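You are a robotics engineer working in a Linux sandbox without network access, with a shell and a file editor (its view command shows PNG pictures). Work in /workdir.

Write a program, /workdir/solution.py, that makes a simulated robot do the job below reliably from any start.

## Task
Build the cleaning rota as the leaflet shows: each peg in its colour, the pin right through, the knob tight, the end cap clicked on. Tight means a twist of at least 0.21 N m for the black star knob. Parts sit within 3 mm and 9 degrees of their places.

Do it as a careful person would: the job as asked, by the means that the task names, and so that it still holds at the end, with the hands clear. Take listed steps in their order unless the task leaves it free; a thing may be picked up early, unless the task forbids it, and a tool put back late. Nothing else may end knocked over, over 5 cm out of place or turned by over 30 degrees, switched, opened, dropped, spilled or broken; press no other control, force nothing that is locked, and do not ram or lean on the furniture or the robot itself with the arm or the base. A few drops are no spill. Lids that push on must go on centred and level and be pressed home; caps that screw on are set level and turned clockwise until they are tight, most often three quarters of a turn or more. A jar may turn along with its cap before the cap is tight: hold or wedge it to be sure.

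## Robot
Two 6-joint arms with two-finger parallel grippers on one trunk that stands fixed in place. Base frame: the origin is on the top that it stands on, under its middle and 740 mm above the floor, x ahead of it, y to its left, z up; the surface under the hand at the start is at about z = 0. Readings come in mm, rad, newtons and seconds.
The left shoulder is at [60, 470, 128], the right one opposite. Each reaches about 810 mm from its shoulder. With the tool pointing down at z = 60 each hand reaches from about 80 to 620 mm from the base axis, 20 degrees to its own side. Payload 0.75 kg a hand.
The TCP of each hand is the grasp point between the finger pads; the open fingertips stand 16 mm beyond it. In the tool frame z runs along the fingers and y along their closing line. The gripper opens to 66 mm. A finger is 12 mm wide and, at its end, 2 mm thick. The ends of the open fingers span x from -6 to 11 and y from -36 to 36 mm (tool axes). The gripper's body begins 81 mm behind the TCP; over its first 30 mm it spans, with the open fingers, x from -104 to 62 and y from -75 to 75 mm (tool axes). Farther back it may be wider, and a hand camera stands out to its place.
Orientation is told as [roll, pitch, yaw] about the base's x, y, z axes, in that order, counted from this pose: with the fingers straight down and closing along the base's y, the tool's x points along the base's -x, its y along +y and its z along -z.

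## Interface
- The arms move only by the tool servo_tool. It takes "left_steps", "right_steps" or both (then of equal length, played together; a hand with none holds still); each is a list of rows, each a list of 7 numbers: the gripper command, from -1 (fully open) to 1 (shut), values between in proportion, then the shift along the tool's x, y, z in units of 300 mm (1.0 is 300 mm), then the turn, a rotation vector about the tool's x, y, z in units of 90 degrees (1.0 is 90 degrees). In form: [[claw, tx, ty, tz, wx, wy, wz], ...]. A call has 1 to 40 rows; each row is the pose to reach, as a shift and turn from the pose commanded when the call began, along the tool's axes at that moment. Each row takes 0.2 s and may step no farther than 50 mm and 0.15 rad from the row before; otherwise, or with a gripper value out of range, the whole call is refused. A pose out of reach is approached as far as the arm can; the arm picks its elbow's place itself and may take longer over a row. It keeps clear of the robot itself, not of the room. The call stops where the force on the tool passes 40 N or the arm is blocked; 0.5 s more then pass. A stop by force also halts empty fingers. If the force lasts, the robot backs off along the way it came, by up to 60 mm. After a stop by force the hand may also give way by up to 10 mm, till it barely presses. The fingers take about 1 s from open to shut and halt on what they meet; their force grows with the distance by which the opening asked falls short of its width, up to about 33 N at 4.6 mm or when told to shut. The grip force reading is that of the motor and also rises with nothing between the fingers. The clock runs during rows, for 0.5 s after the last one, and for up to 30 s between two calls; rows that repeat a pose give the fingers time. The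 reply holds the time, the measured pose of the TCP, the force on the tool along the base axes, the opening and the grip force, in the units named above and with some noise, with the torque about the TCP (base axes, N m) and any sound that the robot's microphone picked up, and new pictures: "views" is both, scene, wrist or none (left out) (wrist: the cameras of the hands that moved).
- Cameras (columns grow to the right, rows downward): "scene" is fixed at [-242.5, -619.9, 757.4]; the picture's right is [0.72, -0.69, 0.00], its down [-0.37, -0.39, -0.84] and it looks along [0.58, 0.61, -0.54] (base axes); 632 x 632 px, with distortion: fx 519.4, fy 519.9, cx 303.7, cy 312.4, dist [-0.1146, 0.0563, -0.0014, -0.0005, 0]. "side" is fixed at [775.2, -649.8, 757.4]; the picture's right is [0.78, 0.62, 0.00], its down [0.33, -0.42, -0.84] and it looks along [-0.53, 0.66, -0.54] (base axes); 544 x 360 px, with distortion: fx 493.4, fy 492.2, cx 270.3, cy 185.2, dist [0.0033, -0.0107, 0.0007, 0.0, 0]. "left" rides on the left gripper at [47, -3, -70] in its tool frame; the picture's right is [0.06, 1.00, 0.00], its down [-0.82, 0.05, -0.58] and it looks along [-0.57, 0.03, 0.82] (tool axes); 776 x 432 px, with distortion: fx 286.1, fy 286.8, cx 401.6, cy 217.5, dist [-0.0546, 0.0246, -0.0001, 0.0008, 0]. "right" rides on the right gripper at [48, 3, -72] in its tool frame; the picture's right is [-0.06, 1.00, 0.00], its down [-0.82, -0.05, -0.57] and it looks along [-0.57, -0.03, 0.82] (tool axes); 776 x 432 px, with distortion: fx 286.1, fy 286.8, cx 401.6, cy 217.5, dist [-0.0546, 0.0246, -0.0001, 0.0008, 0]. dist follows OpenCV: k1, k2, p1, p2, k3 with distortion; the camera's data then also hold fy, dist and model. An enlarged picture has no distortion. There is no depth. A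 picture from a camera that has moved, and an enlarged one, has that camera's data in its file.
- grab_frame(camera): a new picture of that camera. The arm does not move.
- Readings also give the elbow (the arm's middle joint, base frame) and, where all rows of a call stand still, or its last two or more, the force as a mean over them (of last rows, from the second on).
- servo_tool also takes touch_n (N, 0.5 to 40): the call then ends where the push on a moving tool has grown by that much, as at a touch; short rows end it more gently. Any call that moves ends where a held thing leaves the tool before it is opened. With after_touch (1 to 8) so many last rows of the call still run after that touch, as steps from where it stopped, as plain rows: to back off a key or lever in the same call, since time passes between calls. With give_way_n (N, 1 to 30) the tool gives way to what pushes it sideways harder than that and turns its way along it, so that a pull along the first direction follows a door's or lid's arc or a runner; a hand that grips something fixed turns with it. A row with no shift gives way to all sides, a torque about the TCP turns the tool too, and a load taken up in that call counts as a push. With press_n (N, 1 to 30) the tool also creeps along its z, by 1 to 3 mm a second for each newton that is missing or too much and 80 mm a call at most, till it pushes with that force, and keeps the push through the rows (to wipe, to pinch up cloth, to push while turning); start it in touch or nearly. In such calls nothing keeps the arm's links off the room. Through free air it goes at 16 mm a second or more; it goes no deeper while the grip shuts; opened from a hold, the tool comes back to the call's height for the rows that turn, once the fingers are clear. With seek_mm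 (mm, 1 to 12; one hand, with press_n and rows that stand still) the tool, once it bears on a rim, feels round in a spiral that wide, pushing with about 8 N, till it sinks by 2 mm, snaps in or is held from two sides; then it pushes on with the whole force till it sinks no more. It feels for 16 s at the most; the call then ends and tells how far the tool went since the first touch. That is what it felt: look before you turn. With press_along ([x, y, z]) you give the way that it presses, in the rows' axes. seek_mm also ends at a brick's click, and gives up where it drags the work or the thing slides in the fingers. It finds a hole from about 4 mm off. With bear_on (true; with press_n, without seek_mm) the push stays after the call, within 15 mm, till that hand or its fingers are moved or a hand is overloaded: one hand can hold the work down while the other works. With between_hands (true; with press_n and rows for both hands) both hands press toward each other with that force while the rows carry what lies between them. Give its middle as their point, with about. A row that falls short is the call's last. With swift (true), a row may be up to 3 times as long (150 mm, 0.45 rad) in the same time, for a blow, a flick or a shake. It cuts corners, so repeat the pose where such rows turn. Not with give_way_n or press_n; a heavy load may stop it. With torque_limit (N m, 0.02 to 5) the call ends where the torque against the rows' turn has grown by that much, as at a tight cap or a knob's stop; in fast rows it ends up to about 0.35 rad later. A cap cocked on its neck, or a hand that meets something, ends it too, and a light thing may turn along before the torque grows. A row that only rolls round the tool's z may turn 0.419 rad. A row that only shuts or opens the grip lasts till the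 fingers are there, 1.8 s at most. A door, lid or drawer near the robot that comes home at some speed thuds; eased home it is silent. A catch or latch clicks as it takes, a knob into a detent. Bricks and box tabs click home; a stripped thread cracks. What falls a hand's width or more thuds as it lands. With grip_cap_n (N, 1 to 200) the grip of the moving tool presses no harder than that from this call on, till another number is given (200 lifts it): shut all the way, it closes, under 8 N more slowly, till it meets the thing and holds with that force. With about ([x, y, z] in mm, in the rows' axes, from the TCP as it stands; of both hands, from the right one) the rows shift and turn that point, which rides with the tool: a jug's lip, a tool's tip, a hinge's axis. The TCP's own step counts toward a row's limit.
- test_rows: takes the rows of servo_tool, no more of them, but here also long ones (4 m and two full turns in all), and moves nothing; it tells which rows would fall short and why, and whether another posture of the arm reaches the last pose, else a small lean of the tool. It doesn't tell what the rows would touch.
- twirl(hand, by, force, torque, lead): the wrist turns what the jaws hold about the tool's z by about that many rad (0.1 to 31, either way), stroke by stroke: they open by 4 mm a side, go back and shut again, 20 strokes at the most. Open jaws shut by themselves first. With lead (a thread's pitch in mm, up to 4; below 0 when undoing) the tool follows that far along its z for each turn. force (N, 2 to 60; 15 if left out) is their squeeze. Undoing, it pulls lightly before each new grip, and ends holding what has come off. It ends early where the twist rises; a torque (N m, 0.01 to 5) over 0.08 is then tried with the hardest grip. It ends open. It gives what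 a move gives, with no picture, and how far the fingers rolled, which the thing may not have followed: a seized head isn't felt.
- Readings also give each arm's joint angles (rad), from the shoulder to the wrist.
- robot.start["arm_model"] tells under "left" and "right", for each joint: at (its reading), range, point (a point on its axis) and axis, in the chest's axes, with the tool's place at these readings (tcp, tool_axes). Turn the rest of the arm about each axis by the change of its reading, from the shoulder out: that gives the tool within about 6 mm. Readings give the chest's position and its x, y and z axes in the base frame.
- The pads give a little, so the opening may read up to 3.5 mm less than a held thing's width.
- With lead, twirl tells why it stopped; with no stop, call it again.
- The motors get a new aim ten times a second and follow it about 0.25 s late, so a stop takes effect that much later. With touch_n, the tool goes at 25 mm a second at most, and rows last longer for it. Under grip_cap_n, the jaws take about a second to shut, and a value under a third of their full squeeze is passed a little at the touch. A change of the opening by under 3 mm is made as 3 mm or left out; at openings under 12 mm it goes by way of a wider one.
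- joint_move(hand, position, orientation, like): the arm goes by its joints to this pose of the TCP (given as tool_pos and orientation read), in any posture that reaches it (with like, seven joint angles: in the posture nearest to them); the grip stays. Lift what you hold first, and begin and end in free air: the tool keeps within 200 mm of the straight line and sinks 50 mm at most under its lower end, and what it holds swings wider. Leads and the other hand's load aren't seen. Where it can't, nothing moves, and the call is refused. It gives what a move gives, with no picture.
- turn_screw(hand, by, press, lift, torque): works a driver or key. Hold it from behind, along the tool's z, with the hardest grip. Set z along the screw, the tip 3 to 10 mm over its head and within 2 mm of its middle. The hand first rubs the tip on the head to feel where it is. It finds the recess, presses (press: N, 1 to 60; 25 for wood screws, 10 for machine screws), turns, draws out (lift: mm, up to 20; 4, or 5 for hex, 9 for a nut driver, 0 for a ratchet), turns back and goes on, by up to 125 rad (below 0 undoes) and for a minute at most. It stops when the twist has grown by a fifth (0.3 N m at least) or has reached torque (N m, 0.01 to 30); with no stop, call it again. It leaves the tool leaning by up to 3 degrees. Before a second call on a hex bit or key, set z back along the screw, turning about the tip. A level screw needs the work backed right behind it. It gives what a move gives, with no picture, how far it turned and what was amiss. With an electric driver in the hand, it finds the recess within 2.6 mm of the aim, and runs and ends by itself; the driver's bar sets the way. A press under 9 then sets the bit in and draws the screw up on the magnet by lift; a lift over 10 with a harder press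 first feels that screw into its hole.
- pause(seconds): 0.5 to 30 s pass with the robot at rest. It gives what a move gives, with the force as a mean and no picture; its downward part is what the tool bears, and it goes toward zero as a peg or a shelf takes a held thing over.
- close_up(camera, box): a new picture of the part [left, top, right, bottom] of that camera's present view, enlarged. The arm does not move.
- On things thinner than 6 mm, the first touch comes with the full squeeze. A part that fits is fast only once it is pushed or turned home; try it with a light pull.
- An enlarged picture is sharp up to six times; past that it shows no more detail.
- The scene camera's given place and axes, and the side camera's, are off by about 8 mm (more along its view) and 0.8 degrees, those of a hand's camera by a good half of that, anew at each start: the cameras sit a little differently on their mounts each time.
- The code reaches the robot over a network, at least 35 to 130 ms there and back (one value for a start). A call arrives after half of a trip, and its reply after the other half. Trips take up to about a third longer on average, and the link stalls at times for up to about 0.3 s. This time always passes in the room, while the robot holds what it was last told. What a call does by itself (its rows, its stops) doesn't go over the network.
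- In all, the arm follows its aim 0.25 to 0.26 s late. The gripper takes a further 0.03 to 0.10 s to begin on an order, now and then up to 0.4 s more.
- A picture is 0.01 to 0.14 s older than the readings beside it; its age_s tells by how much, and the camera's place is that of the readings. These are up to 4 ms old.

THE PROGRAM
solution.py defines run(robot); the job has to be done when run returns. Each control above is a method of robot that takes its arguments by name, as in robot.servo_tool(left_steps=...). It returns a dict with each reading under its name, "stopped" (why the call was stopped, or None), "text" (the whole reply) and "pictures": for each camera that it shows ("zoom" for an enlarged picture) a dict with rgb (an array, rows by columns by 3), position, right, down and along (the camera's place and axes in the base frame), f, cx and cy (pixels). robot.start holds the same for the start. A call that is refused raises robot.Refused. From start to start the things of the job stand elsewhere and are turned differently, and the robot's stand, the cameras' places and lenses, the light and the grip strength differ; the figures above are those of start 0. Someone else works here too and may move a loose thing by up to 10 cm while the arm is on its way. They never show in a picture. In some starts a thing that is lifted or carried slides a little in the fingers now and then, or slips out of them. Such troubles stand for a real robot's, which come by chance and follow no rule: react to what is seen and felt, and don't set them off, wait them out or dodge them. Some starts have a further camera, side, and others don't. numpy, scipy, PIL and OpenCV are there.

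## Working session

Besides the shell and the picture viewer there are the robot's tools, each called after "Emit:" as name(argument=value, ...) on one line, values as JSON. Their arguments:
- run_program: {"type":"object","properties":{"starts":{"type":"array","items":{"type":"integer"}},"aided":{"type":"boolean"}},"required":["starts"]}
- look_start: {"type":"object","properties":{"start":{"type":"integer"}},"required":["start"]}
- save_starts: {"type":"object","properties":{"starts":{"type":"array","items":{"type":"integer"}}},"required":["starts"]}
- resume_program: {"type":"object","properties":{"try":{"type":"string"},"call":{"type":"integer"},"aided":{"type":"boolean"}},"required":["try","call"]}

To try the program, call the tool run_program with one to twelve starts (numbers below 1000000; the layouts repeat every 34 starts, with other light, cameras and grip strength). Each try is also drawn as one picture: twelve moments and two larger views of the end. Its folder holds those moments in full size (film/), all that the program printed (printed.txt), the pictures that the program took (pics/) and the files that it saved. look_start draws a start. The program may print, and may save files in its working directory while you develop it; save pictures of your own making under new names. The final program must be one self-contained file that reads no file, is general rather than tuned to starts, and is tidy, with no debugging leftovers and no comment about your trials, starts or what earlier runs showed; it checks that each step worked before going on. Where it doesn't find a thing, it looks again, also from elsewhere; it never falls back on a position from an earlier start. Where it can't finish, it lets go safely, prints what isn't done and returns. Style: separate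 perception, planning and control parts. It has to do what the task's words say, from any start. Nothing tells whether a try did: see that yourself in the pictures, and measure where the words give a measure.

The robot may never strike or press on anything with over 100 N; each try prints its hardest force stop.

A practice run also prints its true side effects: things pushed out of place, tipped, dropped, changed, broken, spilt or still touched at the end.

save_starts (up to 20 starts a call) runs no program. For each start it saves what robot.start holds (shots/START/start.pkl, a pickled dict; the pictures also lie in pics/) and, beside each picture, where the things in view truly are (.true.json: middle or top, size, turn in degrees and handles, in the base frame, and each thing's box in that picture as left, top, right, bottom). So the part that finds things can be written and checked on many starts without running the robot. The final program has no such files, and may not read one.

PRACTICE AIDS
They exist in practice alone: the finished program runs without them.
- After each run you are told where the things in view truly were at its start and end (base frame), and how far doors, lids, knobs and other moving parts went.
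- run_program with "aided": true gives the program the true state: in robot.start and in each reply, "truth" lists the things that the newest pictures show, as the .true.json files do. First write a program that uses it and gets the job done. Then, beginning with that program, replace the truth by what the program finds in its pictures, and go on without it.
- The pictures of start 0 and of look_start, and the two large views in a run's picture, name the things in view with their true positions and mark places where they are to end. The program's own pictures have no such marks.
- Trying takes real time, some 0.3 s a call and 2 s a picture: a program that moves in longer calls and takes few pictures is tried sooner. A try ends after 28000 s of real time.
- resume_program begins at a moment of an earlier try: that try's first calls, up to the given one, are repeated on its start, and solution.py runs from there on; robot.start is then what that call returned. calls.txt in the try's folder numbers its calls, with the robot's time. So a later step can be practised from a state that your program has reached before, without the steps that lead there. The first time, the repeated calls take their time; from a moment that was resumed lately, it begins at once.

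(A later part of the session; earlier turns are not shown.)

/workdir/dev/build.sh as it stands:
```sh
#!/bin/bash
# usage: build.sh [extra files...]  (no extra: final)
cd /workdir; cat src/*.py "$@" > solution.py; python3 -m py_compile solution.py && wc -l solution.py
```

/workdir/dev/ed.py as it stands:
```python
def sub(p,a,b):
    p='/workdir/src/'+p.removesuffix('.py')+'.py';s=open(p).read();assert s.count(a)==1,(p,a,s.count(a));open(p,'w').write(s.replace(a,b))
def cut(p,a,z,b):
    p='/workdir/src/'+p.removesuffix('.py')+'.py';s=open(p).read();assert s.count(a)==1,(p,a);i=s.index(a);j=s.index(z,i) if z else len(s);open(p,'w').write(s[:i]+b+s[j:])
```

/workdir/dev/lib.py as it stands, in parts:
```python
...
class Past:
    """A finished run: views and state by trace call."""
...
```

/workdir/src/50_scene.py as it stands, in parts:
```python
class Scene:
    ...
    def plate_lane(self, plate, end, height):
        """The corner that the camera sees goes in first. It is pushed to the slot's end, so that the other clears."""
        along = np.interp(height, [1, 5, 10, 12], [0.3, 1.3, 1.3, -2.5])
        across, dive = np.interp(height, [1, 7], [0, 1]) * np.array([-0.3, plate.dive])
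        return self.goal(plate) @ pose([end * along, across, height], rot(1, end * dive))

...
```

Emit:
run_program(starts=[236,237,239,245,251,255,265], aided=true)

```text
start 236: the program ran to its end; ended at 1240 s after 850 calls; force stops 0; side effects: none; picture: runs/052_start236/film.png
truly, at the start (base frame, mm): rota board middle [317.0, 238.0, 55.0], turned -89.0 degrees; flat spacer middle [83.0, 103.0, 4.0], turned 92.0 degrees; rota disc middle [264.0, 510.0, 14.0], turned -169.0 degrees; red room peg middle [324.0, -13.0, 26.0], turned -90.0 degrees; orange room peg middle [373.0, 33.0, 26.0], turned -90.0 degrees; yellow room peg middle [325.0, 79.0, 26.0], turned -90.0 degrees; green room peg middle [256.0, -38.0, 20.0], turned -51.0 degrees; blue room peg middle [372.0, -13.0, 26.0], turned -90.0 degrees; purple room peg middle [263.0, 56.0, 20.0], turned -5.0 degrees; black room peg middle [373.0, 79.0, 26.0], turned -90.0 degrees; white room peg middle [377.0, -141.0, 20.0], turned -142.0 degrees; red pointer middle [575.0, 526.0, 4.0], turned 72.0 degrees; lock pin middle [525.0, -90.0, 7.0], turned -99.0 degrees; tall collar middle [130.0, 189.0, 10.0], turned 84.0 degrees; title plate middle [437.0, 23.0, 31.0], turned -86.0 degrees; black star knob middle [218.0, -125.0, 8.0], turned 5.0 degrees
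truly, at the end (base frame, mm): rota board middle [316.0, 239.0, 55.0], turned -89.0 degrees; flat spacer middle [305.0, 239.0, 22.0], turned 137.0 degrees; rota disc middle [306.0, 239.0, 40.0], turned -88.0 degrees; red room peg middle [360.0, 218.0, 41.0], turned -33.0 degrees; orange room peg middle [330.0, 186.0, 41.0], turned -46.0 degrees; yellow room peg middle [286.0, 185.0, 41.0], turned -113.0 degrees; green room peg middle [254.0, 215.0, 41.0], turned -71.0 degrees; blue room peg middle [252.0, 259.0, 41.0], turned -2.0 degrees; purple room peg middle [283.0, 291.0, 41.0], turned -8.0 degrees; black room peg middle [327.0, 292.0, 41.0], turned -108.0 degrees; white room peg middle [359.0, 262.0, 41.0], turned -51.0 degrees; red pointer middle [281.0, 238.0, 58.0], turned -89.0 degrees; lock pin middle [273.0, 238.0, 48.0], turned -168.0 degrees; tall collar middle [306.0, 238.0, 72.0], turned 167.0 degrees; title plate middle [428.0, 242.0, 41.0], turned -89.0 degrees; black star knob middle [306.0, 239.0, 89.0], turned 162.0 degrees
The rota is built.

start 237: the program ran to its end; ended at 1332 s after 925 calls; force stops 0; side effects: none; picture: runs/052_start237/film.png
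truly, at the start (base frame, mm): rota board middle [338.0, 185.0, 55.0], turned -100.0 degrees; flat spacer middle [92.0, 70.0, 4.0], turned 10.0 degrees; rota disc middle [244.0, 428.0, 14.0], turned 173.0 degrees; red room peg middle [321.0, -128.0, 26.0], turned -90.0 degrees; orange room peg middle [369.0, -82.0, 26.0], turned -90.0 degrees; yellow room peg middle [276.0, 4.0, 20.0], turned 103.0 degrees; green room peg middle [321.0, -174.0, 26.0], turned -90.0 degrees; blue room peg middle [369.0, -128.0, 26.0], turned -90.0 degrees; purple room peg middle [321.0, -82.0, 26.0], turned -90.0 degrees; black room peg middle [352.0, 17.0, 20.0], turned -149.0 degrees; white room peg middle [369.0, -174.0, 26.0], turned -90.0 degrees; red pointer middle [381.0, 446.0, 4.0], turned 124.0 degrees; lock pin middle [430.0, -267.0, 7.0], turned -131.0 degrees; tall collar middle [370.0, -285.0, 10.0], turned -71.0 degrees; title plate middle [453.0, -63.0, 31.0], turned -83.0 degrees; black star knob middle [185.0, -125.0, 8.0], turned -3.0 degrees
truly, at the end (base frame, mm): rota board middle [338.0, 186.0, 55.0], turned -100.0 degrees; flat spacer middle [328.0, 187.0, 22.0], turned -34.0 degrees; rota disc middle [328.0, 187.0, 40.0], turned -101.0 degrees; red room peg middle [376.0, 155.0, 41.0], turned -53.0 degrees; orange room peg middle [340.0, 131.0, 41.0], turned 59.0 degrees; yellow room peg middle [296.0, 139.0, 41.0], turned 91.0 degrees; green room peg middle [272.0, 176.0, 41.0], turned 32.0 degrees; blue room peg middle [280.0, 219.0, 41.0], turned -87.0 degrees; purple room peg middle [317.0, 244.0, 41.0], turned -168.0 degrees; black room peg middle [361.0, 235.0, 41.0], turned -150.0 degrees; white room peg middle [385.0, 199.0, 41.0], turned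 -57.0 degrees; red pointer middle [304.0, 192.0, 58.0], turned -102.0 degrees; lock pin middle [296.0, 194.0, 48.0], turned 157.0 degrees; tall collar middle [328.0, 187.0, 72.0], turned -24.0 degrees; title plate middle [449.0, 166.0, 41.0], turned -100.0 degrees; black star knob middle [328.0, 188.0, 89.0], turned -151.0 degrees
The rota is built.

start 239: the program ran to its end; ended at 1193 s after 821 calls; force stops 0; side effects: none; picture: runs/052_start239/film.png
truly, at the start (base frame, mm): rota board middle [304.0, 385.0, 55.0], turned -102.0 degrees; flat spacer middle [35.0, 247.0, 4.0], turned 137.0 degrees; rota disc middle [209.0, 649.0, 14.0], turned 149.0 degrees; red room peg middle [183.0, 61.0, 20.0], turned 174.0 degrees; orange room peg middle [369.0, 118.0, 26.0], turned -90.0 degrees; yellow room peg middle [321.0, 164.0, 26.0], turned -90.0 degrees; green room peg middle [270.0, -1.0, 20.0], turned -121.0 degrees; blue room peg middle [449.0, 75.0, 20.0], turned -31.0 degrees; purple room peg middle [321.0, 118.0, 26.0], turned -90.0 degrees; black room peg middle [369.0, 164.0, 26.0], turned -90.0 degrees; white room peg middle [419.0, -35.0, 20.0], turned 152.0 degrees; red pointer middle [400.0, 607.0, 4.0], turned -85.0 degrees; lock pin middle [594.0, -26.0, 7.0], turned -138.0 degrees; tall collar middle [546.0, 57.0, 10.0], turned 122.0 degrees; title plate middle [483.0, 159.0, 31.0], turned -83.0 degrees; black star knob middle [199.0, -8.0, 8.0], turned -156.0 degrees
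truly, at the end (base frame, mm): rota board middle [302.0, 385.0, 55.0], turned -102.0 degrees; rota disc middle [293.0, 387.0, 40.0], turned -103.0 degrees; red room peg middle [341.0, 354.0, 41.0], turned -156.0 degrees; orange room peg middle [302.0, 330.0, 41.0], turned -84.0 degrees; yellow room peg middle [259.0, 340.0, 41.0], turned -128.0 degrees; green room peg middle [236.0, 378.0, 41.0], turned -63.0 degrees; blue room peg middle [245.0, 421.0, 41.0], turned 40.0 degrees; purple room peg middle [283.0, 444.0, 41.0], turned -33.0 degrees; black room peg middle [327.0, 434.0, 41.0], turned -86.0 degrees; white room peg middle [350.0, 396.0, 41.0], turned 143.0 degrees; red pointer middle [269.0, 392.0, 58.0], turned -103.0 degrees; lock pin middle [260.0, 394.0, 48.0], turned -117.0 degrees; tall collar middle [293.0, 387.0, 72.0], turned -64.0 degrees; title plate middle [412.0, 362.0, 41.0], turned -102.0 degrees; black star knob middle [293.0, 388.0, 89.0], turned -110.0 degrees; end cap middle [293.0, 388.0, 109.0], turned 9.0 degrees
The rota is built.

start 245: the program ran to its end; ended at 1578 s after 974 calls; force stops 0; side effects: none; picture: runs/052_start245/film.png
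truly, at the start (base frame, mm): rota board middle [204.0, 171.0, 55.0], turned 165.0 degrees; flat spacer middle [117.0, -68.0, 4.0], turned 36.0 degrees; rota disc middle [261.0, 439.0, 14.0], turned 16.0 degrees; red room peg middle [321.0, -128.0, 26.0], turned -90.0 degrees; orange room peg middle [369.0, -82.0, 26.0], turned -90.0 degrees; yellow room peg middle [209.0, -47.0, 20.0], turned 178.0 degrees; green room peg middle [328.0, -280.0, 20.0], turned 71.0 degrees; blue room peg middle [369.0, -128.0, 26.0], turned -90.0 degrees; purple room peg middle [321.0, -82.0, 26.0], turned -90.0 degrees; black room peg middle [369.0, -36.0, 26.0], turned -90.0 degrees; white room peg middle [377.0, -223.0, 10.0], turned 179.0 degrees; red pointer middle [510.0, 434.0, 4.0], turned 38.0 degrees; lock pin middle [549.0, -205.0, 7.0], turned 102.0 degrees; tall collar middle [462.0, -253.0, 10.0], turned 117.0 degrees; title plate middle [456.0, -49.0, 31.0], turned -96.0 degrees; black star knob middle [250.0, -141.0, 8.0], turned -105.0 degrees
truly, at the end (base frame, mm): rota board middle [117.0, 199.0, 55.0], turned 164.0 degrees; flat spacer middle [120.0, 208.0, 22.0], turned 111.0 degrees; rota disc middle [120.0, 209.0, 40.0], turned 163.0 degrees; red room peg middle [84.0, 165.0, 41.0], turned -103.0 degrees; orange room peg middle [63.0, 204.0, 41.0], turned -94.0 degrees; yellow room peg middle [76.0, 246.0, 41.0], turned -152.0 degrees; green room peg middle [114.0, 267.0, 41.0], turned 87.0 degrees; blue room peg middle [157.0, 254.0, 41.0], turned -167.0 degrees; purple room peg middle [177.0, 215.0, 41.0], turned -131.0 degrees; black room peg middle [165.0, 172.0, 41.0], turned -148.0 degrees; white room peg middle [126.0, 152.0, 41.0], turned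 145.0 degrees; red pointer middle [127.0, 232.0, 58.0], turned 162.0 degrees; lock pin middle [129.0, 241.0, 48.0], turned 129.0 degrees; tall collar middle [119.0, 208.0, 72.0], turned 152.0 degrees; title plate middle [85.0, 91.0, 41.0], turned 164.0 degrees; black star knob middle [120.0, 208.0, 89.0], turned 41.0 degrees
spacer: the board is not where it was
The rota is built.

start 251: the program ran to its end; ended at 1409 s after 918 calls; force stops 0; side effects: none; picture: runs/052_start251/film.png
truly, at the start (base frame, mm): rota board middle [340.0, 148.0, 55.0], turned -91.0 degrees; flat spacer middle [472.0, -270.0, 4.0], turned -171.0 degrees; rota disc middle [287.0, 438.0, 14.0], turned 179.0 degrees; red room peg middle [328.0, -133.0, 26.0], turned -87.0 degrees; orange room peg middle [373.0, -84.0, 26.0], turned -87.0 degrees; yellow room peg middle [267.0, -11.0, 20.0], turned 113.0 degrees; green room peg middle [267.0, -159.0, 20.0], turned -137.0 degrees; blue room peg middle [376.0, -130.0, 26.0], turned -87.0 degrees; purple room peg middle [325.0, -87.0, 26.0], turned -87.0 degrees; black room peg middle [370.0, -39.0, 26.0], turned -87.0 degrees; white room peg middle [275.0, -235.0, 20.0], turned 176.0 degrees; red pointer middle [495.0, 395.0, 4.0], turned -83.0 degrees; lock pin middle [517.0, -157.0, 35.0], turned -74.0 degrees; tall collar middle [453.0, -146.0, 10.0], turned 74.0 degrees; title plate middle [447.0, -57.0, 31.0], turned -80.0 degrees; black star knob middle [180.0, -208.0, 8.0], turned -51.0 degrees
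truly, at the end (base frame, mm): rota board middle [339.0, 148.0, 55.0], turned -91.0 degrees; flat spacer middle [330.0, 148.0, 22.0], turned -58.0 degrees; rota disc middle [329.0, 149.0, 40.0], turned -90.0 degrees; red room peg middle [382.0, 127.0, 41.0], turned -145.0 degrees; orange room peg middle [351.0, 95.0, 41.0], turned 55.0 degrees; yellow room peg middle [307.0, 95.0, 41.0], turned 96.0 degrees; green room peg middle [276.0, 127.0, 41.0], turned -150.0 degrees; blue room peg middle [276.0, 171.0, 41.0], turned -31.0 degrees; purple room peg middle [307.0, 202.0, 41.0], turned -110.0 degrees; black room peg middle [351.0, 202.0, 41.0], turned -117.0 degrees; white room peg middle [382.0, 170.0, 41.0], turned -102.0 degrees; red pointer middle [305.0, 148.0, 58.0], turned -91.0 degrees; lock pin middle [296.0, 149.0, 48.0], turned -126.0 degrees; tall collar middle [330.0, 148.0, 72.0], turned -180.0 degrees; title plate middle [452.0, 146.0, 41.0], turned -91.0 degrees; black star knob middle [329.0, 148.0, 89.0], turned -118.0 degrees
The rota is built.

start 255: the program ran to its end; ended at 1500 s after 991 calls; force stops 0; side effects: none; picture: runs/052_start255/film.png
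truly, at the start (base frame, mm): rota board middle [231.0, 222.0, 55.0], turned -13.0 degrees; flat spacer middle [466.0, 302.0, 4.0], turned 94.0 degrees; rota disc middle [253.0, 493.0, 14.0], turned 31.0 degrees; red room peg middle [165.0, 37.0, 20.0], turned -20.0 degrees; orange room peg middle [369.0, -32.0, 26.0], turned -90.0 degrees; yellow room peg middle [218.0, 21.0, 10.0], turned 127.0 degrees; green room peg middle [257.0, -153.0, 20.0], turned 149.0 degrees; blue room peg middle [369.0, -78.0, 26.0], turned -90.0 degrees; purple room peg middle [219.0, -9.0, 20.0], turned 154.0 degrees; black room peg middle [369.0, 14.0, 26.0], turned -90.0 degrees; white room peg middle [442.0, -196.0, 20.0], turned -127.0 degrees; red pointer middle [436.0, 546.0, 4.0], turned -79.0 degrees; lock pin middle [558.0, -60.0, 7.0], turned -134.0 degrees; tall collar middle [355.0, -191.0, 10.0], turned -38.0 degrees; title plate middle [458.0, 71.0, 31.0], turned -80.0 degrees; black star knob middle [169.0, -62.0, 8.0], turned -75.0 degrees
truly, at the end (base frame, mm): rota board middle [231.0, 223.0, 55.0], turned -13.0 degrees; flat spacer middle [229.0, 214.0, 22.0], turned 54.0 degrees; rota disc middle [229.0, 214.0, 40.0], turned -13.0 degrees; red room peg middle [262.0, 261.0, 41.0], turned -25.0 degrees; orange room peg middle [286.0, 223.0, 41.0], turned -135.0 degrees; yellow room peg middle [275.0, 180.0, 41.0], turned 117.0 degrees; green room peg middle [238.0, 157.0, 41.0], turned -136.0 degrees; blue room peg middle [195.0, 167.0, 41.0], turned -8.0 degrees; purple room peg middle [172.0, 205.0, 41.0], turned -168.0 degrees; black room peg middle [182.0, 248.0, 41.0], turned -53.0 degrees; white room peg middle [219.0, 271.0, 41.0], turned -147.0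 degrees; red pointer middle [223.0, 190.0, 58.0], turned -14.0 degrees; lock pin middle [221.0, 181.0, 48.0], turned 177.0 degrees; tall collar middle [229.0, 214.0, 72.0], turned -49.0 degrees; title plate middle [256.0, 333.0, 41.0], turned -13.0 degrees; black star knob middle [228.0, 213.0, 89.0], turned -76.0 degrees
green peg: it is not where it was
The rota is built.

start 265: the program ran to its end; ended at 1428 s after 942 calls; force stops 0; side effects: none; picture: runs/052_start265/film.png
truly, at the start (base frame, mm): rota board middle [198.0, 145.0, 55.0], turned -84.0 degrees; flat spacer middle [201.0, -54.0, 4.0], turned 171.0 degrees; rota disc middle [304.0, 420.0, 14.0], turned -20.0 degrees; red room peg middle [321.0, -128.0, 26.0], turned -90.0 degrees; orange room peg middle [369.0, -82.0, 26.0], turned -90.0 degrees; yellow room peg middle [259.0, -29.0, 20.0], turned -94.0 degrees; green room peg middle [225.0, -113.0, 20.0], turned -172.0 degrees; blue room peg middle [369.0, -128.0, 26.0], turned -90.0 degrees; purple room peg middle [321.0, -82.0, 26.0], turned -90.0 degrees; black room peg middle [404.0, 41.0, 20.0], turned 32.0 degrees; white room peg middle [233.0, -236.0, 20.0], turned -120.0 degrees; red pointer middle [504.0, 376.0, 4.0], turned -23.0 degrees; lock pin middle [425.0, -182.0, 24.0], turned -172.0 degrees; tall collar middle [440.0, -237.0, 10.0], turned 75.0 degrees; title plate middle [464.0, -60.0, 31.0], turned -83.0 degrees; black star knob middle [132.0, -29.0, 8.0], turned -172.0 degrees
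truly, at the end (base frame, mm): rota board middle [195.0, 147.0, 55.0], turned -85.0 degrees; flat spacer middle [185.0, 145.0, 22.0], turned -112.0 degrees; rota disc middle [185.0, 146.0, 40.0], turned -85.0 degrees; red room peg middle [240.0, 128.0, 41.0], turned -57.0 degrees; orange room peg middle [211.0, 95.0, 41.0], turned 75.0 degrees; yellow room peg middle [167.0, 91.0, 41.0], turned -141.0 degrees; green room peg middle [134.0, 119.0, 41.0], turned 9.0 degrees; blue room peg middle [130.0, 163.0, 41.0], turned -42.0 degrees; purple room peg middle [158.0, 197.0, 41.0], turned -156.0 degrees; black room peg middle [202.0, 201.0, 41.0], turned -39.0 degrees; white room peg middle [236.0, 173.0, 41.0], turned -106.0 degrees; red pointer middle [161.0, 144.0, 58.0], turned -85.0 degrees; lock pin middle [152.0, 143.0, 48.0], turned -104.0 degrees; tall collar middle [186.0, 146.0, 72.0], turned 177.0 degrees; title plate middle [307.0, 155.0, 41.0], turned -85.0 degrees; black star knob middle [185.0, 146.0, 89.0], turned 156.0 degrees
pin: stopped in row 4 (right hand): the held thing left the tool; the commanded pose is now the measured one
The rota is built.
```

```bash
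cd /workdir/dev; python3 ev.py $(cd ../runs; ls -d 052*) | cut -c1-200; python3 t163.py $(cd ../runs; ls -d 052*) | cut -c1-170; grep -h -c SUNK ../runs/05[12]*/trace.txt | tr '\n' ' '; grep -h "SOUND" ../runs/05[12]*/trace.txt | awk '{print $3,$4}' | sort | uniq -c
```

```text
== 052_start236
50 spacer L0 di po | 158 pin R87> | 180 pin L53 wh wh gr re bl bl ye or pu co | 615 knob L15 T T T | 738 cap L0 snap | 789 plate L-15 B809 B821
850 END cpu 81 mem 372
== 052_start237
50 spacer L0 di po | 156 pin R53 wh wh gr gr re re bl bl bl ye or pu co co | 699 knob L15 T T T | 820 cap L0 snap | 863 plate L37
925 END cpu 97 mem 409
== 052_start239
50 spacer L0 di po | 171 pin L45 wh gr re | 336 blue L137> | 355 blue L53> bl bl ye or pu | 588 collar L28 | 619 knob L0 T T T | 742 cap L0 snap | 784 plate L0
821 END cpu 86 mem 538
== 052_start245
50 spacer L0
   51 [l z65 w41] board(1) -87 27 0 -1 0
61 SETBACK spacer the board is not where it was 
   62 [l z158 w30] spacer(1) 0 0 13 0 1
   63 [l z42 w30] spacer(1) 23 -187 -116 -24 -2
   65 [l z29 w30] spacer(1) 3 4 -13 1 1
   66 [l z30 w30] spacer(1) 0 -6 1 0 0
   67 [l z21 w30] spacer(1) 0 1 -9 0 -1
125 spacer L0 di po | 237 pin R-87> | 257 pin L53 | 290 white R-87> | 310 white L53> wh gr gr re re bl bl bl ye or pu co co | 771 knob L28 T T T | 893 cap L0 snap | 935 plate L37
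974 END cpu 121 mem 410
== 052_start251
52 spacer R0> sp di po | 179 pin R45 wh wh gr gr re re bl bl bl ye or or pu co co | 709 knob L37 T T T | 829 cap L0 snap | 881 plate L37
918 END cpu 95 mem 378
== 052_start255
50 spacer L0 di po | 154 pin R-87>
   174 [r z270 w25] green(1) 6 73 -9 27 90
174 pin L53 B201 wh wh gr
288 SETBACK green peg it is not where it was 
347 green L87> | 365 green L53> gr re bl bl | 553 yellow L53> ye or pu co co | 772 knob L0 T T T | 911 cap L0 snap | 954 plate L0
991 END cpu 120 mem 473
== 052_start265
50 spacer L0 di po | 158 pin R45
167 STOP stopped in row 4 (right hand): the held thing left the tool; the comma
167 SETBACK pin stopped in row 4 (right hand): the held thing left the tool; th
229 pin R45 wh wh gr re re
   416 [l z92 w20] disc(1) 0 0 0 2 0
446 blue R0> bl bl ye or pu co co | 731 knob L0
   777 [l z100 w28] disc(1) -2 2 0 -2 0
   817 [l z102 w28] board(1) -3 2 0 -1 0 T T T
852 cap L0 snap | 893 plate L37
942 END cpu 108 mem 421
== 052_start236
  B  eye  80 -3.5 d-0.3 far-0.9 (-2.5 -0.2 z2.5) (-2.7 +0.4 z-0.3) (-3.0 +0.7 z-0.3)
  B  eye  80 -3.0 d-0.0 far+0.3 (-2.3 +0.4 z2.8) (-2.7 +0.5 z-0.4) (-3.1 +0.6 z-0.6)
  ok eye  80 -3.4 d-0.2 far-1.4 (-2.9 -1.2 z2.6) (-3.0 -0.8 z-0.4) (-2.8 -0.9 z-2.4) (+0.6 -1.0 z-5.4)
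== 052_start237
  ok eye  -4  3.5 d+0.1 far-1.7 (-3.1 -0.9 z0.7) (-2.9 -0.3 z0.3) (-2.6 +0.1 z-1.3) (-2.7 -0.7 z-2.8) (-0.1 -1.1 z-7.6)
== 052_start239
  ok eye  58 -2.1 d-0.1 far-1.4 (-2.6 -0.3 z1.8) (-2.8 -0.1 z-1.2) (-2.8 -0.6 z-2.9) (-0.0 -0.0 z-5.9)
== 052_start245
  ok eye  -2  6.8 d+0.0 far-0.2 (-3.4 -0.3 z3.4) (-2.8 -0.6 z2.2) (-2.5 -0.3 z0.3) (-2.9 -0.2 z-2.0) (+0.6 +0.2 z-4.9)
== 052_start251
  ok eye   0  3.6 d+0.2 far-0.1 (-2.5 -0.3 z2.0) (-2.4 +0.1 z-0.5) (-2.5 +0.4 z-2.8) (-1.3 -0.3 z-8.1)
== 052_start255
  ok eye  59 -3.2 d-0.2 far-0.1 (-2.7 -0.3 z2.0) (-3.0 -0.5 z-0.3) (-3.3 -0.7 z-2.6) (-0.0 -0.3 z-5.5)
== 052_start265
  ok eye   3  3.9 d+0.0 far-0.2 (-2.4 -0.2 z2.2) (-2.2 -0.7 z-0.8) (-1.7 -0.4 z-2.6) (-1.8 -0.5 z-8.1)
0 0 0 0 0 0 0 0 0 0 0 1 0 0      14 snap 
```

```bash
cd /workdir/dev; grep -B3 -A6 SUNK ../runs/052_start251/trace.txt | cut -c1-130; awk '$1>=158 && $1<=168' ../runs/052_start265/trace.txt | cut -c1-170; python3 - <<'E'
from lib import *
P=Past('052_start265')
for n in range(163,170):
    nm,kw,r,_=P.L[n];T={t['name']:t for t in r.get('truth',[])}
    print(n,nm,r.get('right_tool_pos'),r.get('right_width'),r.get('right_finger_force'),r.get('right_ft_force'),T.get('lock pin',{}).get('centre'),T.get('lock pin',{}).get('tilt'))
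E
python3 t157.py | tail -4
```

```text
495   down 10.2 -0.15 -0.23 -0.12 4.4
496   dip #206 s0.71 v0.38 0.01 [0.1 0.1 0.1 0 0 0]
497   down 8.4 -0.36 -0.03 -0.04 4.4
498   SUNK #207 s0.17 v0.49 #208 s0.61 v0.50 -2.5
498   dip #209 s0.73 v0.38 -0.04 [0.2 0.1 0.1 0 0 0]
499   down 6.7 -0.09 -0.16 1.12 1.0
500   dip #210 s0.73 v0.38 0.00 [0.0 0 0.1 0 0 0]
501   down 4.9 -0.23 0.09 -0.04 4.5
502   dip #211 s0.71 v0.38 0.02 [0.1 0.1 0 0 0 0]
503   down 3.2 0.42 -0.56 0.24 3.5
158 PIN right 45.0 1.4  t48 cpu32
161   track pin  #31 s0.52 v0.80 [0.3 -0.4 0 0 0 -0.2]
166   shut 14.6 [-0.8 -0.9 0.2] [0.1 -0.3 -0.3]
167 STOP stopped in row 4 (right hand): the held thing left the tool; the commanded pose is now the measured one
167 SETBACK pin stopped in row 4 (right hand): the held thing left the tool; the commanded pose is now the measured one 
163 servo_tool [436.6, -185.5, 64.1] 24.5 0.0 [1.8, 0.2, 4.5] [425.0, -182.0, 24.0] 38
164 servo_tool [437.1, -184.2, 56.8] 24.5 0.0 [2.1, 0.9, 4.1] [425.0, -182.0, 24.0] 38
165 servo_tool [436.4, -184.6, 53.0] 24.5 0.0 [0.9, 1.0, 4.9] [425.0, -182.0, 24.0] 38
166 servo_tool [437.0, -185.8, 52.7] 14.6 33.1 [2.2, 1.4, 5.3] [425.0, -183.0, 24.0] 38
167 servo_tool [436.2, -182.6, 88.2] 0.0 26.3 [-5.8, -4.7, -2.7] [426.0, -184.0, 24.0] 38
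168 servo_tool [428.5, -283.3, 213.6] 65.4 0.0 [10.1, 5.9, 0.8] [426.0, -184.0, 24.0] 38
169 servo_tool [409.8, -321.4, 252.5] 65.4 0.1 [9.7, 4.5, 4.9] [426.0, -184.0, 24.0] 38
049_start216 +3 pointe [ 0  0 -3]; +1 green  [ 0 -1 -3]
049_start228 +1 plate [  0   2 -14]
052_start251 +21 black  [ 0  0 -3]
1355
```

```bash
cd /workdir/dev; cat > e_.py <<'E'
from ed import *
sub('50_scene','np.array([-0.3, plate.dive])','np.array([-0.55, plate.dive])')
E
python3 e_.py; cd ..; bash dev/build.sh dev/trace.py dev/xlib.py; cp -r src /tmp/src053
```

```text
2282 solution.py
```

Emit:
run_program(starts=[3403,3405,3408,3414,3415,3416,3419], aided=true)

```text
start 3403: the program ran to its end; ended at 1107 s after 790 calls; force stops 0; side effects: none; picture: runs/053_start3403/film.png
truly, at the start (base frame, mm): rota board middle [372.0, 348.0, 55.0], turned -78.0 degrees; flat spacer middle [255.0, -9.0, 4.0], turned 168.0 degrees; rota disc middle [227.0, 599.0, 14.0], turned 78.0 degrees; red room peg middle [321.0, 72.0, 26.0], turned -90.0 degrees; orange room peg middle [369.0, 118.0, 26.0], turned -90.0 degrees; yellow room peg middle [321.0, 164.0, 26.0], turned -90.0 degrees; green room peg middle [325.0, -44.0, 20.0], turned -138.0 degrees; blue room peg middle [369.0, 72.0, 26.0], turned -90.0 degrees; purple room peg middle [321.0, 118.0, 26.0], turned -90.0 degrees; black room peg middle [369.0, 164.0, 26.0], turned -90.0 degrees; white room peg middle [474.0, -66.0, 20.0], turned 8.0 degrees; red pointer middle [370.0, 550.0, 4.0], turned 0.0 degrees; lock pin middle [607.0, 54.0, 7.0], turned -29.0 degrees; tall collar middle [222.0, 141.0, 10.0], turned 64.0 degrees; title plate middle [455.0, 132.0, 31.0], turned -94.0 degrees; black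 star knob middle [149.0, 54.0, 8.0], turned -165.0 degrees
truly, at the end (base frame, mm): rota board middle [371.0, 349.0, 55.0], turned -78.0 degrees; flat spacer middle [361.0, 347.0, 22.0], turned 178.0 degrees; rota disc middle [362.0, 347.0, 40.0], turned -78.0 degrees; red room peg middle [419.0, 336.0, 41.0], turned -63.0 degrees; orange room peg middle [394.0, 300.0, 41.0], turned -89.0 degrees; yellow room peg middle [351.0, 291.0, 41.0], turned -91.0 degrees; green room peg middle [315.0, 315.0, 41.0], turned -120.0 degrees; blue room peg middle [305.0, 358.0, 41.0], turned -89.0 degrees; purple room peg middle [330.0, 395.0, 41.0], turned -65.0 degrees; black room peg middle [373.0, 404.0, 41.0], turned -73.0 degrees; white room peg middle [410.0, 380.0, 41.0], turned 28.0 degrees; red pointer middle [338.0, 342.0, 58.0], turned -79.0 degrees; lock pin middle [329.0, 340.0, 48.0], turned 139.0 degrees; tall collar middle [362.0, 347.0, 72.0], turned 160.0 degrees; title plate middle [482.0, 374.0, 41.0], turned -78.0 degrees; black star knob middle [362.0, 347.0, 89.0], turned -155.0 degrees
The rota is built.

start 3405: the program ran to its end; ended at 1225 s after 855 calls; force stops 0; side effects: none; picture: runs/053_start3405/film.png
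truly, at the start (base frame, mm): rota board middle [335.0, 250.0, 55.0], turned -90.0 degrees; flat spacer middle [140.0, 269.0, 4.0], turned 118.0 degrees; rota disc middle [303.0, 579.0, 14.0], turned -154.0 degrees; red room peg middle [321.0, -28.0, 26.0], turned -90.0 degrees; orange room peg middle [369.0, 18.0, 26.0], turned -90.0 degrees; yellow room peg middle [315.0, 105.0, 20.0], turned 149.0 degrees; green room peg middle [214.0, -65.0, 20.0], turned -71.0 degrees; blue room peg middle [369.0, -28.0, 26.0], turned -90.0 degrees; purple room peg middle [215.0, 7.0, 10.0], turned 111.0 degrees; black room peg middle [417.0, 98.0, 20.0], turned 40.0 degrees; white room peg middle [263.0, -41.0, 20.0], turned 104.0 degrees; red pointer middle [476.0, 466.0, 4.0], turned -162.0 degrees; lock pin middle [332.0, -184.0, 7.0], turned -91.0 degrees; tall collar middle [484.0, -167.0, 10.0], turned -173.0 degrees; title plate middle [470.0, 55.0, 31.0], turned -87.0 degrees; black star knob middle [152.0, 93.0, 8.0], turned -119.0 degrees
truly, at the end (base frame, mm): rota board middle [333.0, 251.0, 55.0], turned -90.0 degrees; flat spacer middle [323.0, 252.0, 22.0], turned 156.0 degrees; rota disc middle [323.0, 251.0, 40.0], turned -90.0 degrees; red room peg middle [376.0, 229.0, 41.0], turned -115.0 degrees; orange room peg middle [345.0, 199.0, 41.0], turned -138.0 degrees; yellow room peg middle [301.0, 198.0, 41.0], turned 173.0 degrees; green room peg middle [270.0, 229.0, 41.0], turned -167.0 degrees; blue room peg middle [270.0, 273.0, 41.0], turned -64.0 degrees; purple room peg middle [301.0, 305.0, 41.0], turned 163.0 degrees; black room peg middle [345.0, 305.0, 41.0], turned 36.0 degrees; white room peg middle [376.0, 273.0, 41.0], turned 110.0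 degrees; red pointer middle [298.0, 251.0, 58.0], turned -91.0 degrees; lock pin middle [290.0, 252.0, 48.0], turned -124.0 degrees; tall collar middle [324.0, 251.0, 72.0], turned -32.0 degrees; title plate middle [446.0, 250.0, 41.0], turned -90.0 degrees; black star knob middle [323.0, 251.0, 89.0], turned -105.0 degrees
The rota is built.

start 3408: the program ran to its end; ended at 1185 s after 824 calls; force stops 0; side effects: none; picture: runs/053_start3408/film.png
truly, at the start (base frame, mm): rota board middle [339.0, 382.0, 55.0], turned -87.0 degrees; flat spacer middle [193.0, 86.0, 4.0], turned 45.0 degrees; rota disc middle [219.0, 670.0, 14.0], turned 113.0 degrees; red room peg middle [192.0, 32.0, 20.0], turned 78.0 degrees; orange room peg middle [372.0, 127.0, 26.0], turned -88.0 degrees; yellow room peg middle [325.0, 223.0, 10.0], turned 1.0 degrees; green room peg middle [327.0, 33.0, 26.0], turned -88.0 degrees; blue room peg middle [373.0, 81.0, 26.0], turned -88.0 degrees; purple room peg middle [324.0, 125.0, 26.0], turned -88.0 degrees; black room peg middle [370.0, 173.0, 26.0], turned -88.0 degrees; white room peg middle [378.0, -60.0, 20.0], turned 169.0 degrees; red pointer middle [453.0, 557.0, 4.0], turned 52.0 degrees; lock pin middle [587.0, -55.0, 7.0], turned 77.0 degrees; tall collar middle [178.0, 352.0, 10.0], turned 17.0 degrees; title plate middle [446.0, 166.0, 31.0], turned -105.0 degrees; black star knob middle [111.0, 133.0, 8.0], turned 12.0 degrees
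truly, at the end (base frame, mm): rota board middle [338.0, 382.0, 55.0], turned -87.0 degrees; flat spacer middle [328.0, 383.0, 22.0], turned 80.0 degrees; rota disc middle [329.0, 381.0, 40.0], turned -88.0 degrees; red room peg middle [383.0, 361.0, 41.0], turned 105.0 degrees; orange room peg middle [353.0, 329.0, 41.0], turned -84.0 degrees; yellow room peg middle [309.0, 327.0, 41.0], turned -75.0 degrees; green room peg middle [277.0, 357.0, 41.0], turned -140.0 degrees; blue room peg middle [275.0, 402.0, 41.0], turned -91.0 degrees; purple room peg middle [305.0, 434.0, 41.0], turned -17.0 degrees; black room peg middle [350.0, 435.0, 41.0], turned -75.0 degrees; white room peg middle [382.0, 405.0, 41.0], turned -17.0 degrees; red pointer middle [304.0, 381.0, 58.0], turned -88.0 degrees; lock pin middle [295.0, 380.0, 48.0], turned -99.0 degrees; tall collar middle [329.0, 381.0, 72.0], turned 99.0 degrees; title plate middle [451.0, 390.0, 41.0], turned -87.0 degrees; black star knob middle [328.0, 382.0, 89.0], turned 54.0 degrees
The rota is built.

start 3414: the program ran to its end; ended at 1183 s after 823 calls; force stops 0; side effects: none; picture: runs/053_start3414/film.png
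truly, at the start (base frame, mm): rota board middle [322.0, 357.0, 55.0], turned -87.0 degrees; flat spacer middle [131.0, 219.0, 4.0], turned 72.0 degrees; rota disc middle [178.0, 618.0, 14.0], turned 16.0 degrees; red room peg middle [321.0, 72.0, 26.0], turned -90.0 degrees; orange room peg middle [369.0, 118.0, 26.0], turned -90.0 degrees; yellow room peg middle [260.0, 207.0, 20.0], turned 75.0 degrees; green room peg middle [311.0, -25.0, 10.0], turned 180.0 degrees; blue room peg middle [369.0, 72.0, 26.0], turned -90.0 degrees; purple room peg middle [321.0, 118.0, 26.0], turned -90.0 degrees; black room peg middle [369.0, 164.0, 26.0], turned -90.0 degrees; white room peg middle [369.0, 26.0, 26.0], turned -90.0 degrees; red pointer middle [445.0, 598.0, 4.0], turned -166.0 degrees; lock pin middle [448.0, -58.0, 7.0], turned -104.0 degrees; tall collar middle [117.0, 58.0, 10.0], turned -166.0 degrees; title plate middle [432.0, 142.0, 31.0], turned -93.0 degrees; black star knob middle [248.0, 127.0, 8.0], turned -172.0 degrees
truly, at the end (base frame, mm): rota board middle [321.0, 357.0, 55.0], turned -87.0 degrees; flat spacer middle [312.0, 356.0, 22.0], turned 127.0 degrees; rota disc middle [312.0, 356.0, 40.0], turned -87.0 degrees; red room peg middle [366.0, 337.0, 41.0], turned -73.0 degrees; orange room peg middle [337.0, 305.0, 41.0], turned -84.0 degrees; yellow room peg middle [293.0, 302.0, 41.0], turned 68.0 degrees; green room peg middle [259.0, 332.0, 41.0], turned 110.0 degrees; blue room peg middle [258.0, 375.0, 41.0], turned -88.0 degrees; purple room peg middle [286.0, 408.0, 41.0], turned -88.0 degrees; black room peg middle [331.0, 411.0, 41.0], turned -69.0 degrees; white room peg middle [364.0, 381.0, 41.0], turned -17.0 degrees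; red pointer middle [287.0, 355.0, 58.0], turned -88.0 degrees; lock pin middle [278.0, 355.0, 48.0], turned -77.0 degrees; tall collar middle [312.0, 356.0, 72.0], turned -74.0 degrees; title plate middle [434.0, 364.0, 41.0], turned -87.0 degrees; black star knob middle [311.0, 357.0, 89.0], turned -154.0 degrees
The rota is built.

start 3415: the program ran to its end; ended at 1140 s after 794 calls; force stops 0; side effects: none; picture: runs/053_start3415/film.png
truly, at the start (base frame, mm): rota board middle [277.0, 215.0, 55.0], turned 102.0 degrees; flat spacer middle [480.0, 136.0, 4.0], turned 32.0 degrees; rota disc middle [268.0, 495.0, 14.0], turned 92.0 degrees; red room peg middle [178.0, 26.0, 20.0], turned 168.0 degrees; orange room peg middle [369.0, -32.0, 26.0], turned -90.0 degrees; yellow room peg middle [260.0, -12.0, 20.0], turned -35.0 degrees; green room peg middle [219.0, -110.0, 20.0], turned 158.0 degrees; blue room peg middle [369.0, -78.0, 26.0], turned -90.0 degrees; purple room peg middle [321.0, -32.0, 26.0], turned -90.0 degrees; black room peg middle [369.0, 14.0, 26.0], turned -90.0 degrees; white room peg middle [531.0, -141.0, 20.0], turned 9.0 degrees; red pointer middle [483.0, 529.0, 4.0], turned -172.0 degrees; lock pin middle [332.0, -207.0, 7.0], turned -134.0 degrees; tall collar middle [549.0, -44.0, 10.0], turned -171.0 degrees; title plate middle [466.0, -21.0, 31.0], turned -84.0 degrees; black star knob middle [80.0, -28.0, 8.0], turned -173.0 degrees
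truly, at the end (base frame, mm): rota board middle [275.0, 219.0, 55.0], turned 103.0 degrees; flat spacer middle [286.0, 221.0, 22.0], turned 44.0 degrees; rota disc middle [285.0, 221.0, 40.0], turned 103.0 degrees; red room peg middle [228.0, 231.0, 41.0], turned -161.0 degrees; orange room peg middle [252.0, 268.0, 41.0], turned -113.0 degrees; yellow room peg middle [295.0, 278.0, 41.0], turned -30.0 degrees; green room peg middle [332.0, 254.0, 41.0], turned 131.0 degrees; blue room peg middle [342.0, 211.0, 41.0], turned 108.0 degrees; purple room peg middle [318.0, 174.0, 41.0], turned -152.0 degrees; black room peg middle [275.0, 163.0, 41.0], turned -57.0 degrees; white room peg middle [238.0, 188.0, 41.0], turned 52.0 degrees; red pointer middle [309.0, 227.0, 58.0], turned 102.0 degrees; lock pin middle [318.0, 229.0, 48.0], turned -120.0 degrees; tall collar middle [284.0, 221.0, 72.0], turned 80.0 degrees; title plate middle [165.0, 195.0, 41.0], turned 103.0 degrees; black star knob middle [285.0, 221.0, 89.0], turned -169.0 degrees
The rota is built.

start 3416: the program ran to its end; ended at 1548 s after 970 calls; force stops 0; side effects: none; picture: runs/053_start3416/film.png
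truly, at the start (base frame, mm): rota board middle [333.0, 83.0, 55.0], turned -86.0 degrees; flat spacer middle [172.0, -287.0, 4.0], turned 1.0 degrees; rota disc middle [229.0, 331.0, 14.0], turned -4.0 degrees; red room peg middle [268.0, -206.0, 10.0], turned 86.0 degrees; orange room peg middle [369.0, -132.0, 26.0], turned -90.0 degrees; yellow room peg middle [179.0, -75.0, 20.0], turned 93.0 degrees; green room peg middle [293.0, -295.0, 20.0], turned -49.0 degrees; blue room peg middle [415.0, -180.0, 11.0], turned -73.0 degrees; purple room peg middle [321.0, -132.0, 26.0], turned -90.0 degrees; black room peg middle [369.0, -86.0, 26.0], turned -90.0 degrees; white room peg middle [347.0, -292.0, 20.0], turned -66.0 degrees; red pointer middle [482.0, 368.0, 4.0], turned 50.0 degrees; lock pin middle [520.0, -330.0, 7.0], turned -101.0 degrees; tall collar middle [91.0, 114.0, 10.0], turned -72.0 degrees; title plate middle [460.0, -115.0, 31.0], turned -86.0 degrees; black star knob middle [164.0, -141.0, 8.0], turned -34.0 degrees
truly, at the end (base frame, mm): rota board middle [329.0, 87.0, 55.0], turned -87.0 degrees; flat spacer middle [320.0, 86.0, 22.0], turned -168.0 degrees; rota disc middle [320.0, 87.0, 40.0], turned -86.0 degrees; red room peg middle [374.0, 68.0, 41.0], turned -44.0 degrees; orange room peg middle [345.0, 35.0, 41.0], turned 113.0 degrees; yellow room peg middle [301.0, 32.0, 41.0], turned -9.0 degrees; green room peg middle [268.0, 62.0, 41.0], turned -31.0 degrees; blue room peg middle [265.0, 106.0, 41.0], turned -40.0 degrees; purple room peg middle [294.0, 139.0, 41.0], turned -40.0 degrees; black room peg middle [339.0, 141.0, 41.0], turned 21.0 degrees; white room peg middle [372.0, 112.0, 41.0], turned -44.0 degrees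; red pointer middle [295.0, 85.0, 58.0], turned -88.0 degrees; lock pin middle [286.0, 85.0, 48.0], turned 115.0 degrees; tall collar middle [320.0, 86.0, 72.0], turned -175.0 degrees; title plate middle [442.0, 92.0, 41.0], turned -88.0 degrees; black star knob middle [319.0, 87.0, 89.0], turned -57.0 degrees
The rota is built.

start 3419: the program ran to its end; ended at 1439 s after 1010 calls; force stops 0; side effects: none; picture: runs/053_start3419/film.png
truly, at the start (base frame, mm): rota board middle [284.0, 166.0, 55.0], turned 102.0 degrees; flat spacer middle [220.0, -158.0, 4.0], turned 123.0 degrees; rota disc middle [258.0, 420.0, 14.0], turned 177.0 degrees; red room peg middle [264.0, -125.0, 10.0], turned -87.0 degrees; orange room peg middle [369.0, -73.0, 26.0], turned -91.0 degrees; yellow room peg middle [323.0, -26.0, 26.0], turned -91.0 degrees; green room peg middle [316.0, -271.0, 20.0], turned -170.0 degrees; blue room peg middle [348.0, -222.0, 10.0], turned -4.0 degrees; purple room peg middle [262.0, -24.0, 11.0], turned 92.0 degrees; black room peg middle [371.0, -27.0, 26.0], turned -91.0 degrees; white room peg middle [518.0, -206.0, 20.0], turned -21.0 degrees; red pointer middle [438.0, 462.0, 4.0], turned -156.0 degrees; lock pin middle [536.0, -139.0, 7.0], turned 70.0 degrees; tall collar middle [193.0, -213.0, 10.0], turned -80.0 degrees; title plate middle [445.0, -76.0, 31.0], turned -79.0 degrees; black star knob middle [131.0, -70.0, 8.0], turned 161.0 degrees
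truly, at the end (base frame, mm): rota board middle [282.0, 170.0, 55.0], turned 102.0 degrees; flat spacer middle [292.0, 173.0, 22.0], turned 42.0 degrees; rota disc middle [291.0, 173.0, 40.0], turned 102.0 degrees; red room peg middle [234.0, 183.0, 41.0], turned 144.0 degrees; orange room peg middle [258.0, 220.0, 41.0], turned -159.0 degrees; yellow room peg middle [302.0, 229.0, 41.0], turned 20.0 degrees; green room peg middle [338.0, 205.0, 41.0], turned -154.0 degrees; blue room peg middle [348.0, 162.0, 41.0], turned -97.0 degrees; purple room peg middle [324.0, 125.0, 41.0], turned -49.0 degrees; black room peg middle [281.0, 116.0, 41.0], turned -172.0 degrees; white room peg middle [244.0, 140.0, 41.0], turned 10.0 degrees; red pointer middle [315.0, 177.0, 58.0], turned 101.0 degrees; lock pin middle [324.0, 179.0, 48.0], turned -31.0 degrees; tall collar middle [291.0, 173.0, 72.0], turned -143.0 degrees; title plate middle [171.0, 147.0, 41.0], turned 102.0 degrees; black star knob middle [292.0, 172.0, 89.0], turned -178.0 degrees
The rota is built.
```

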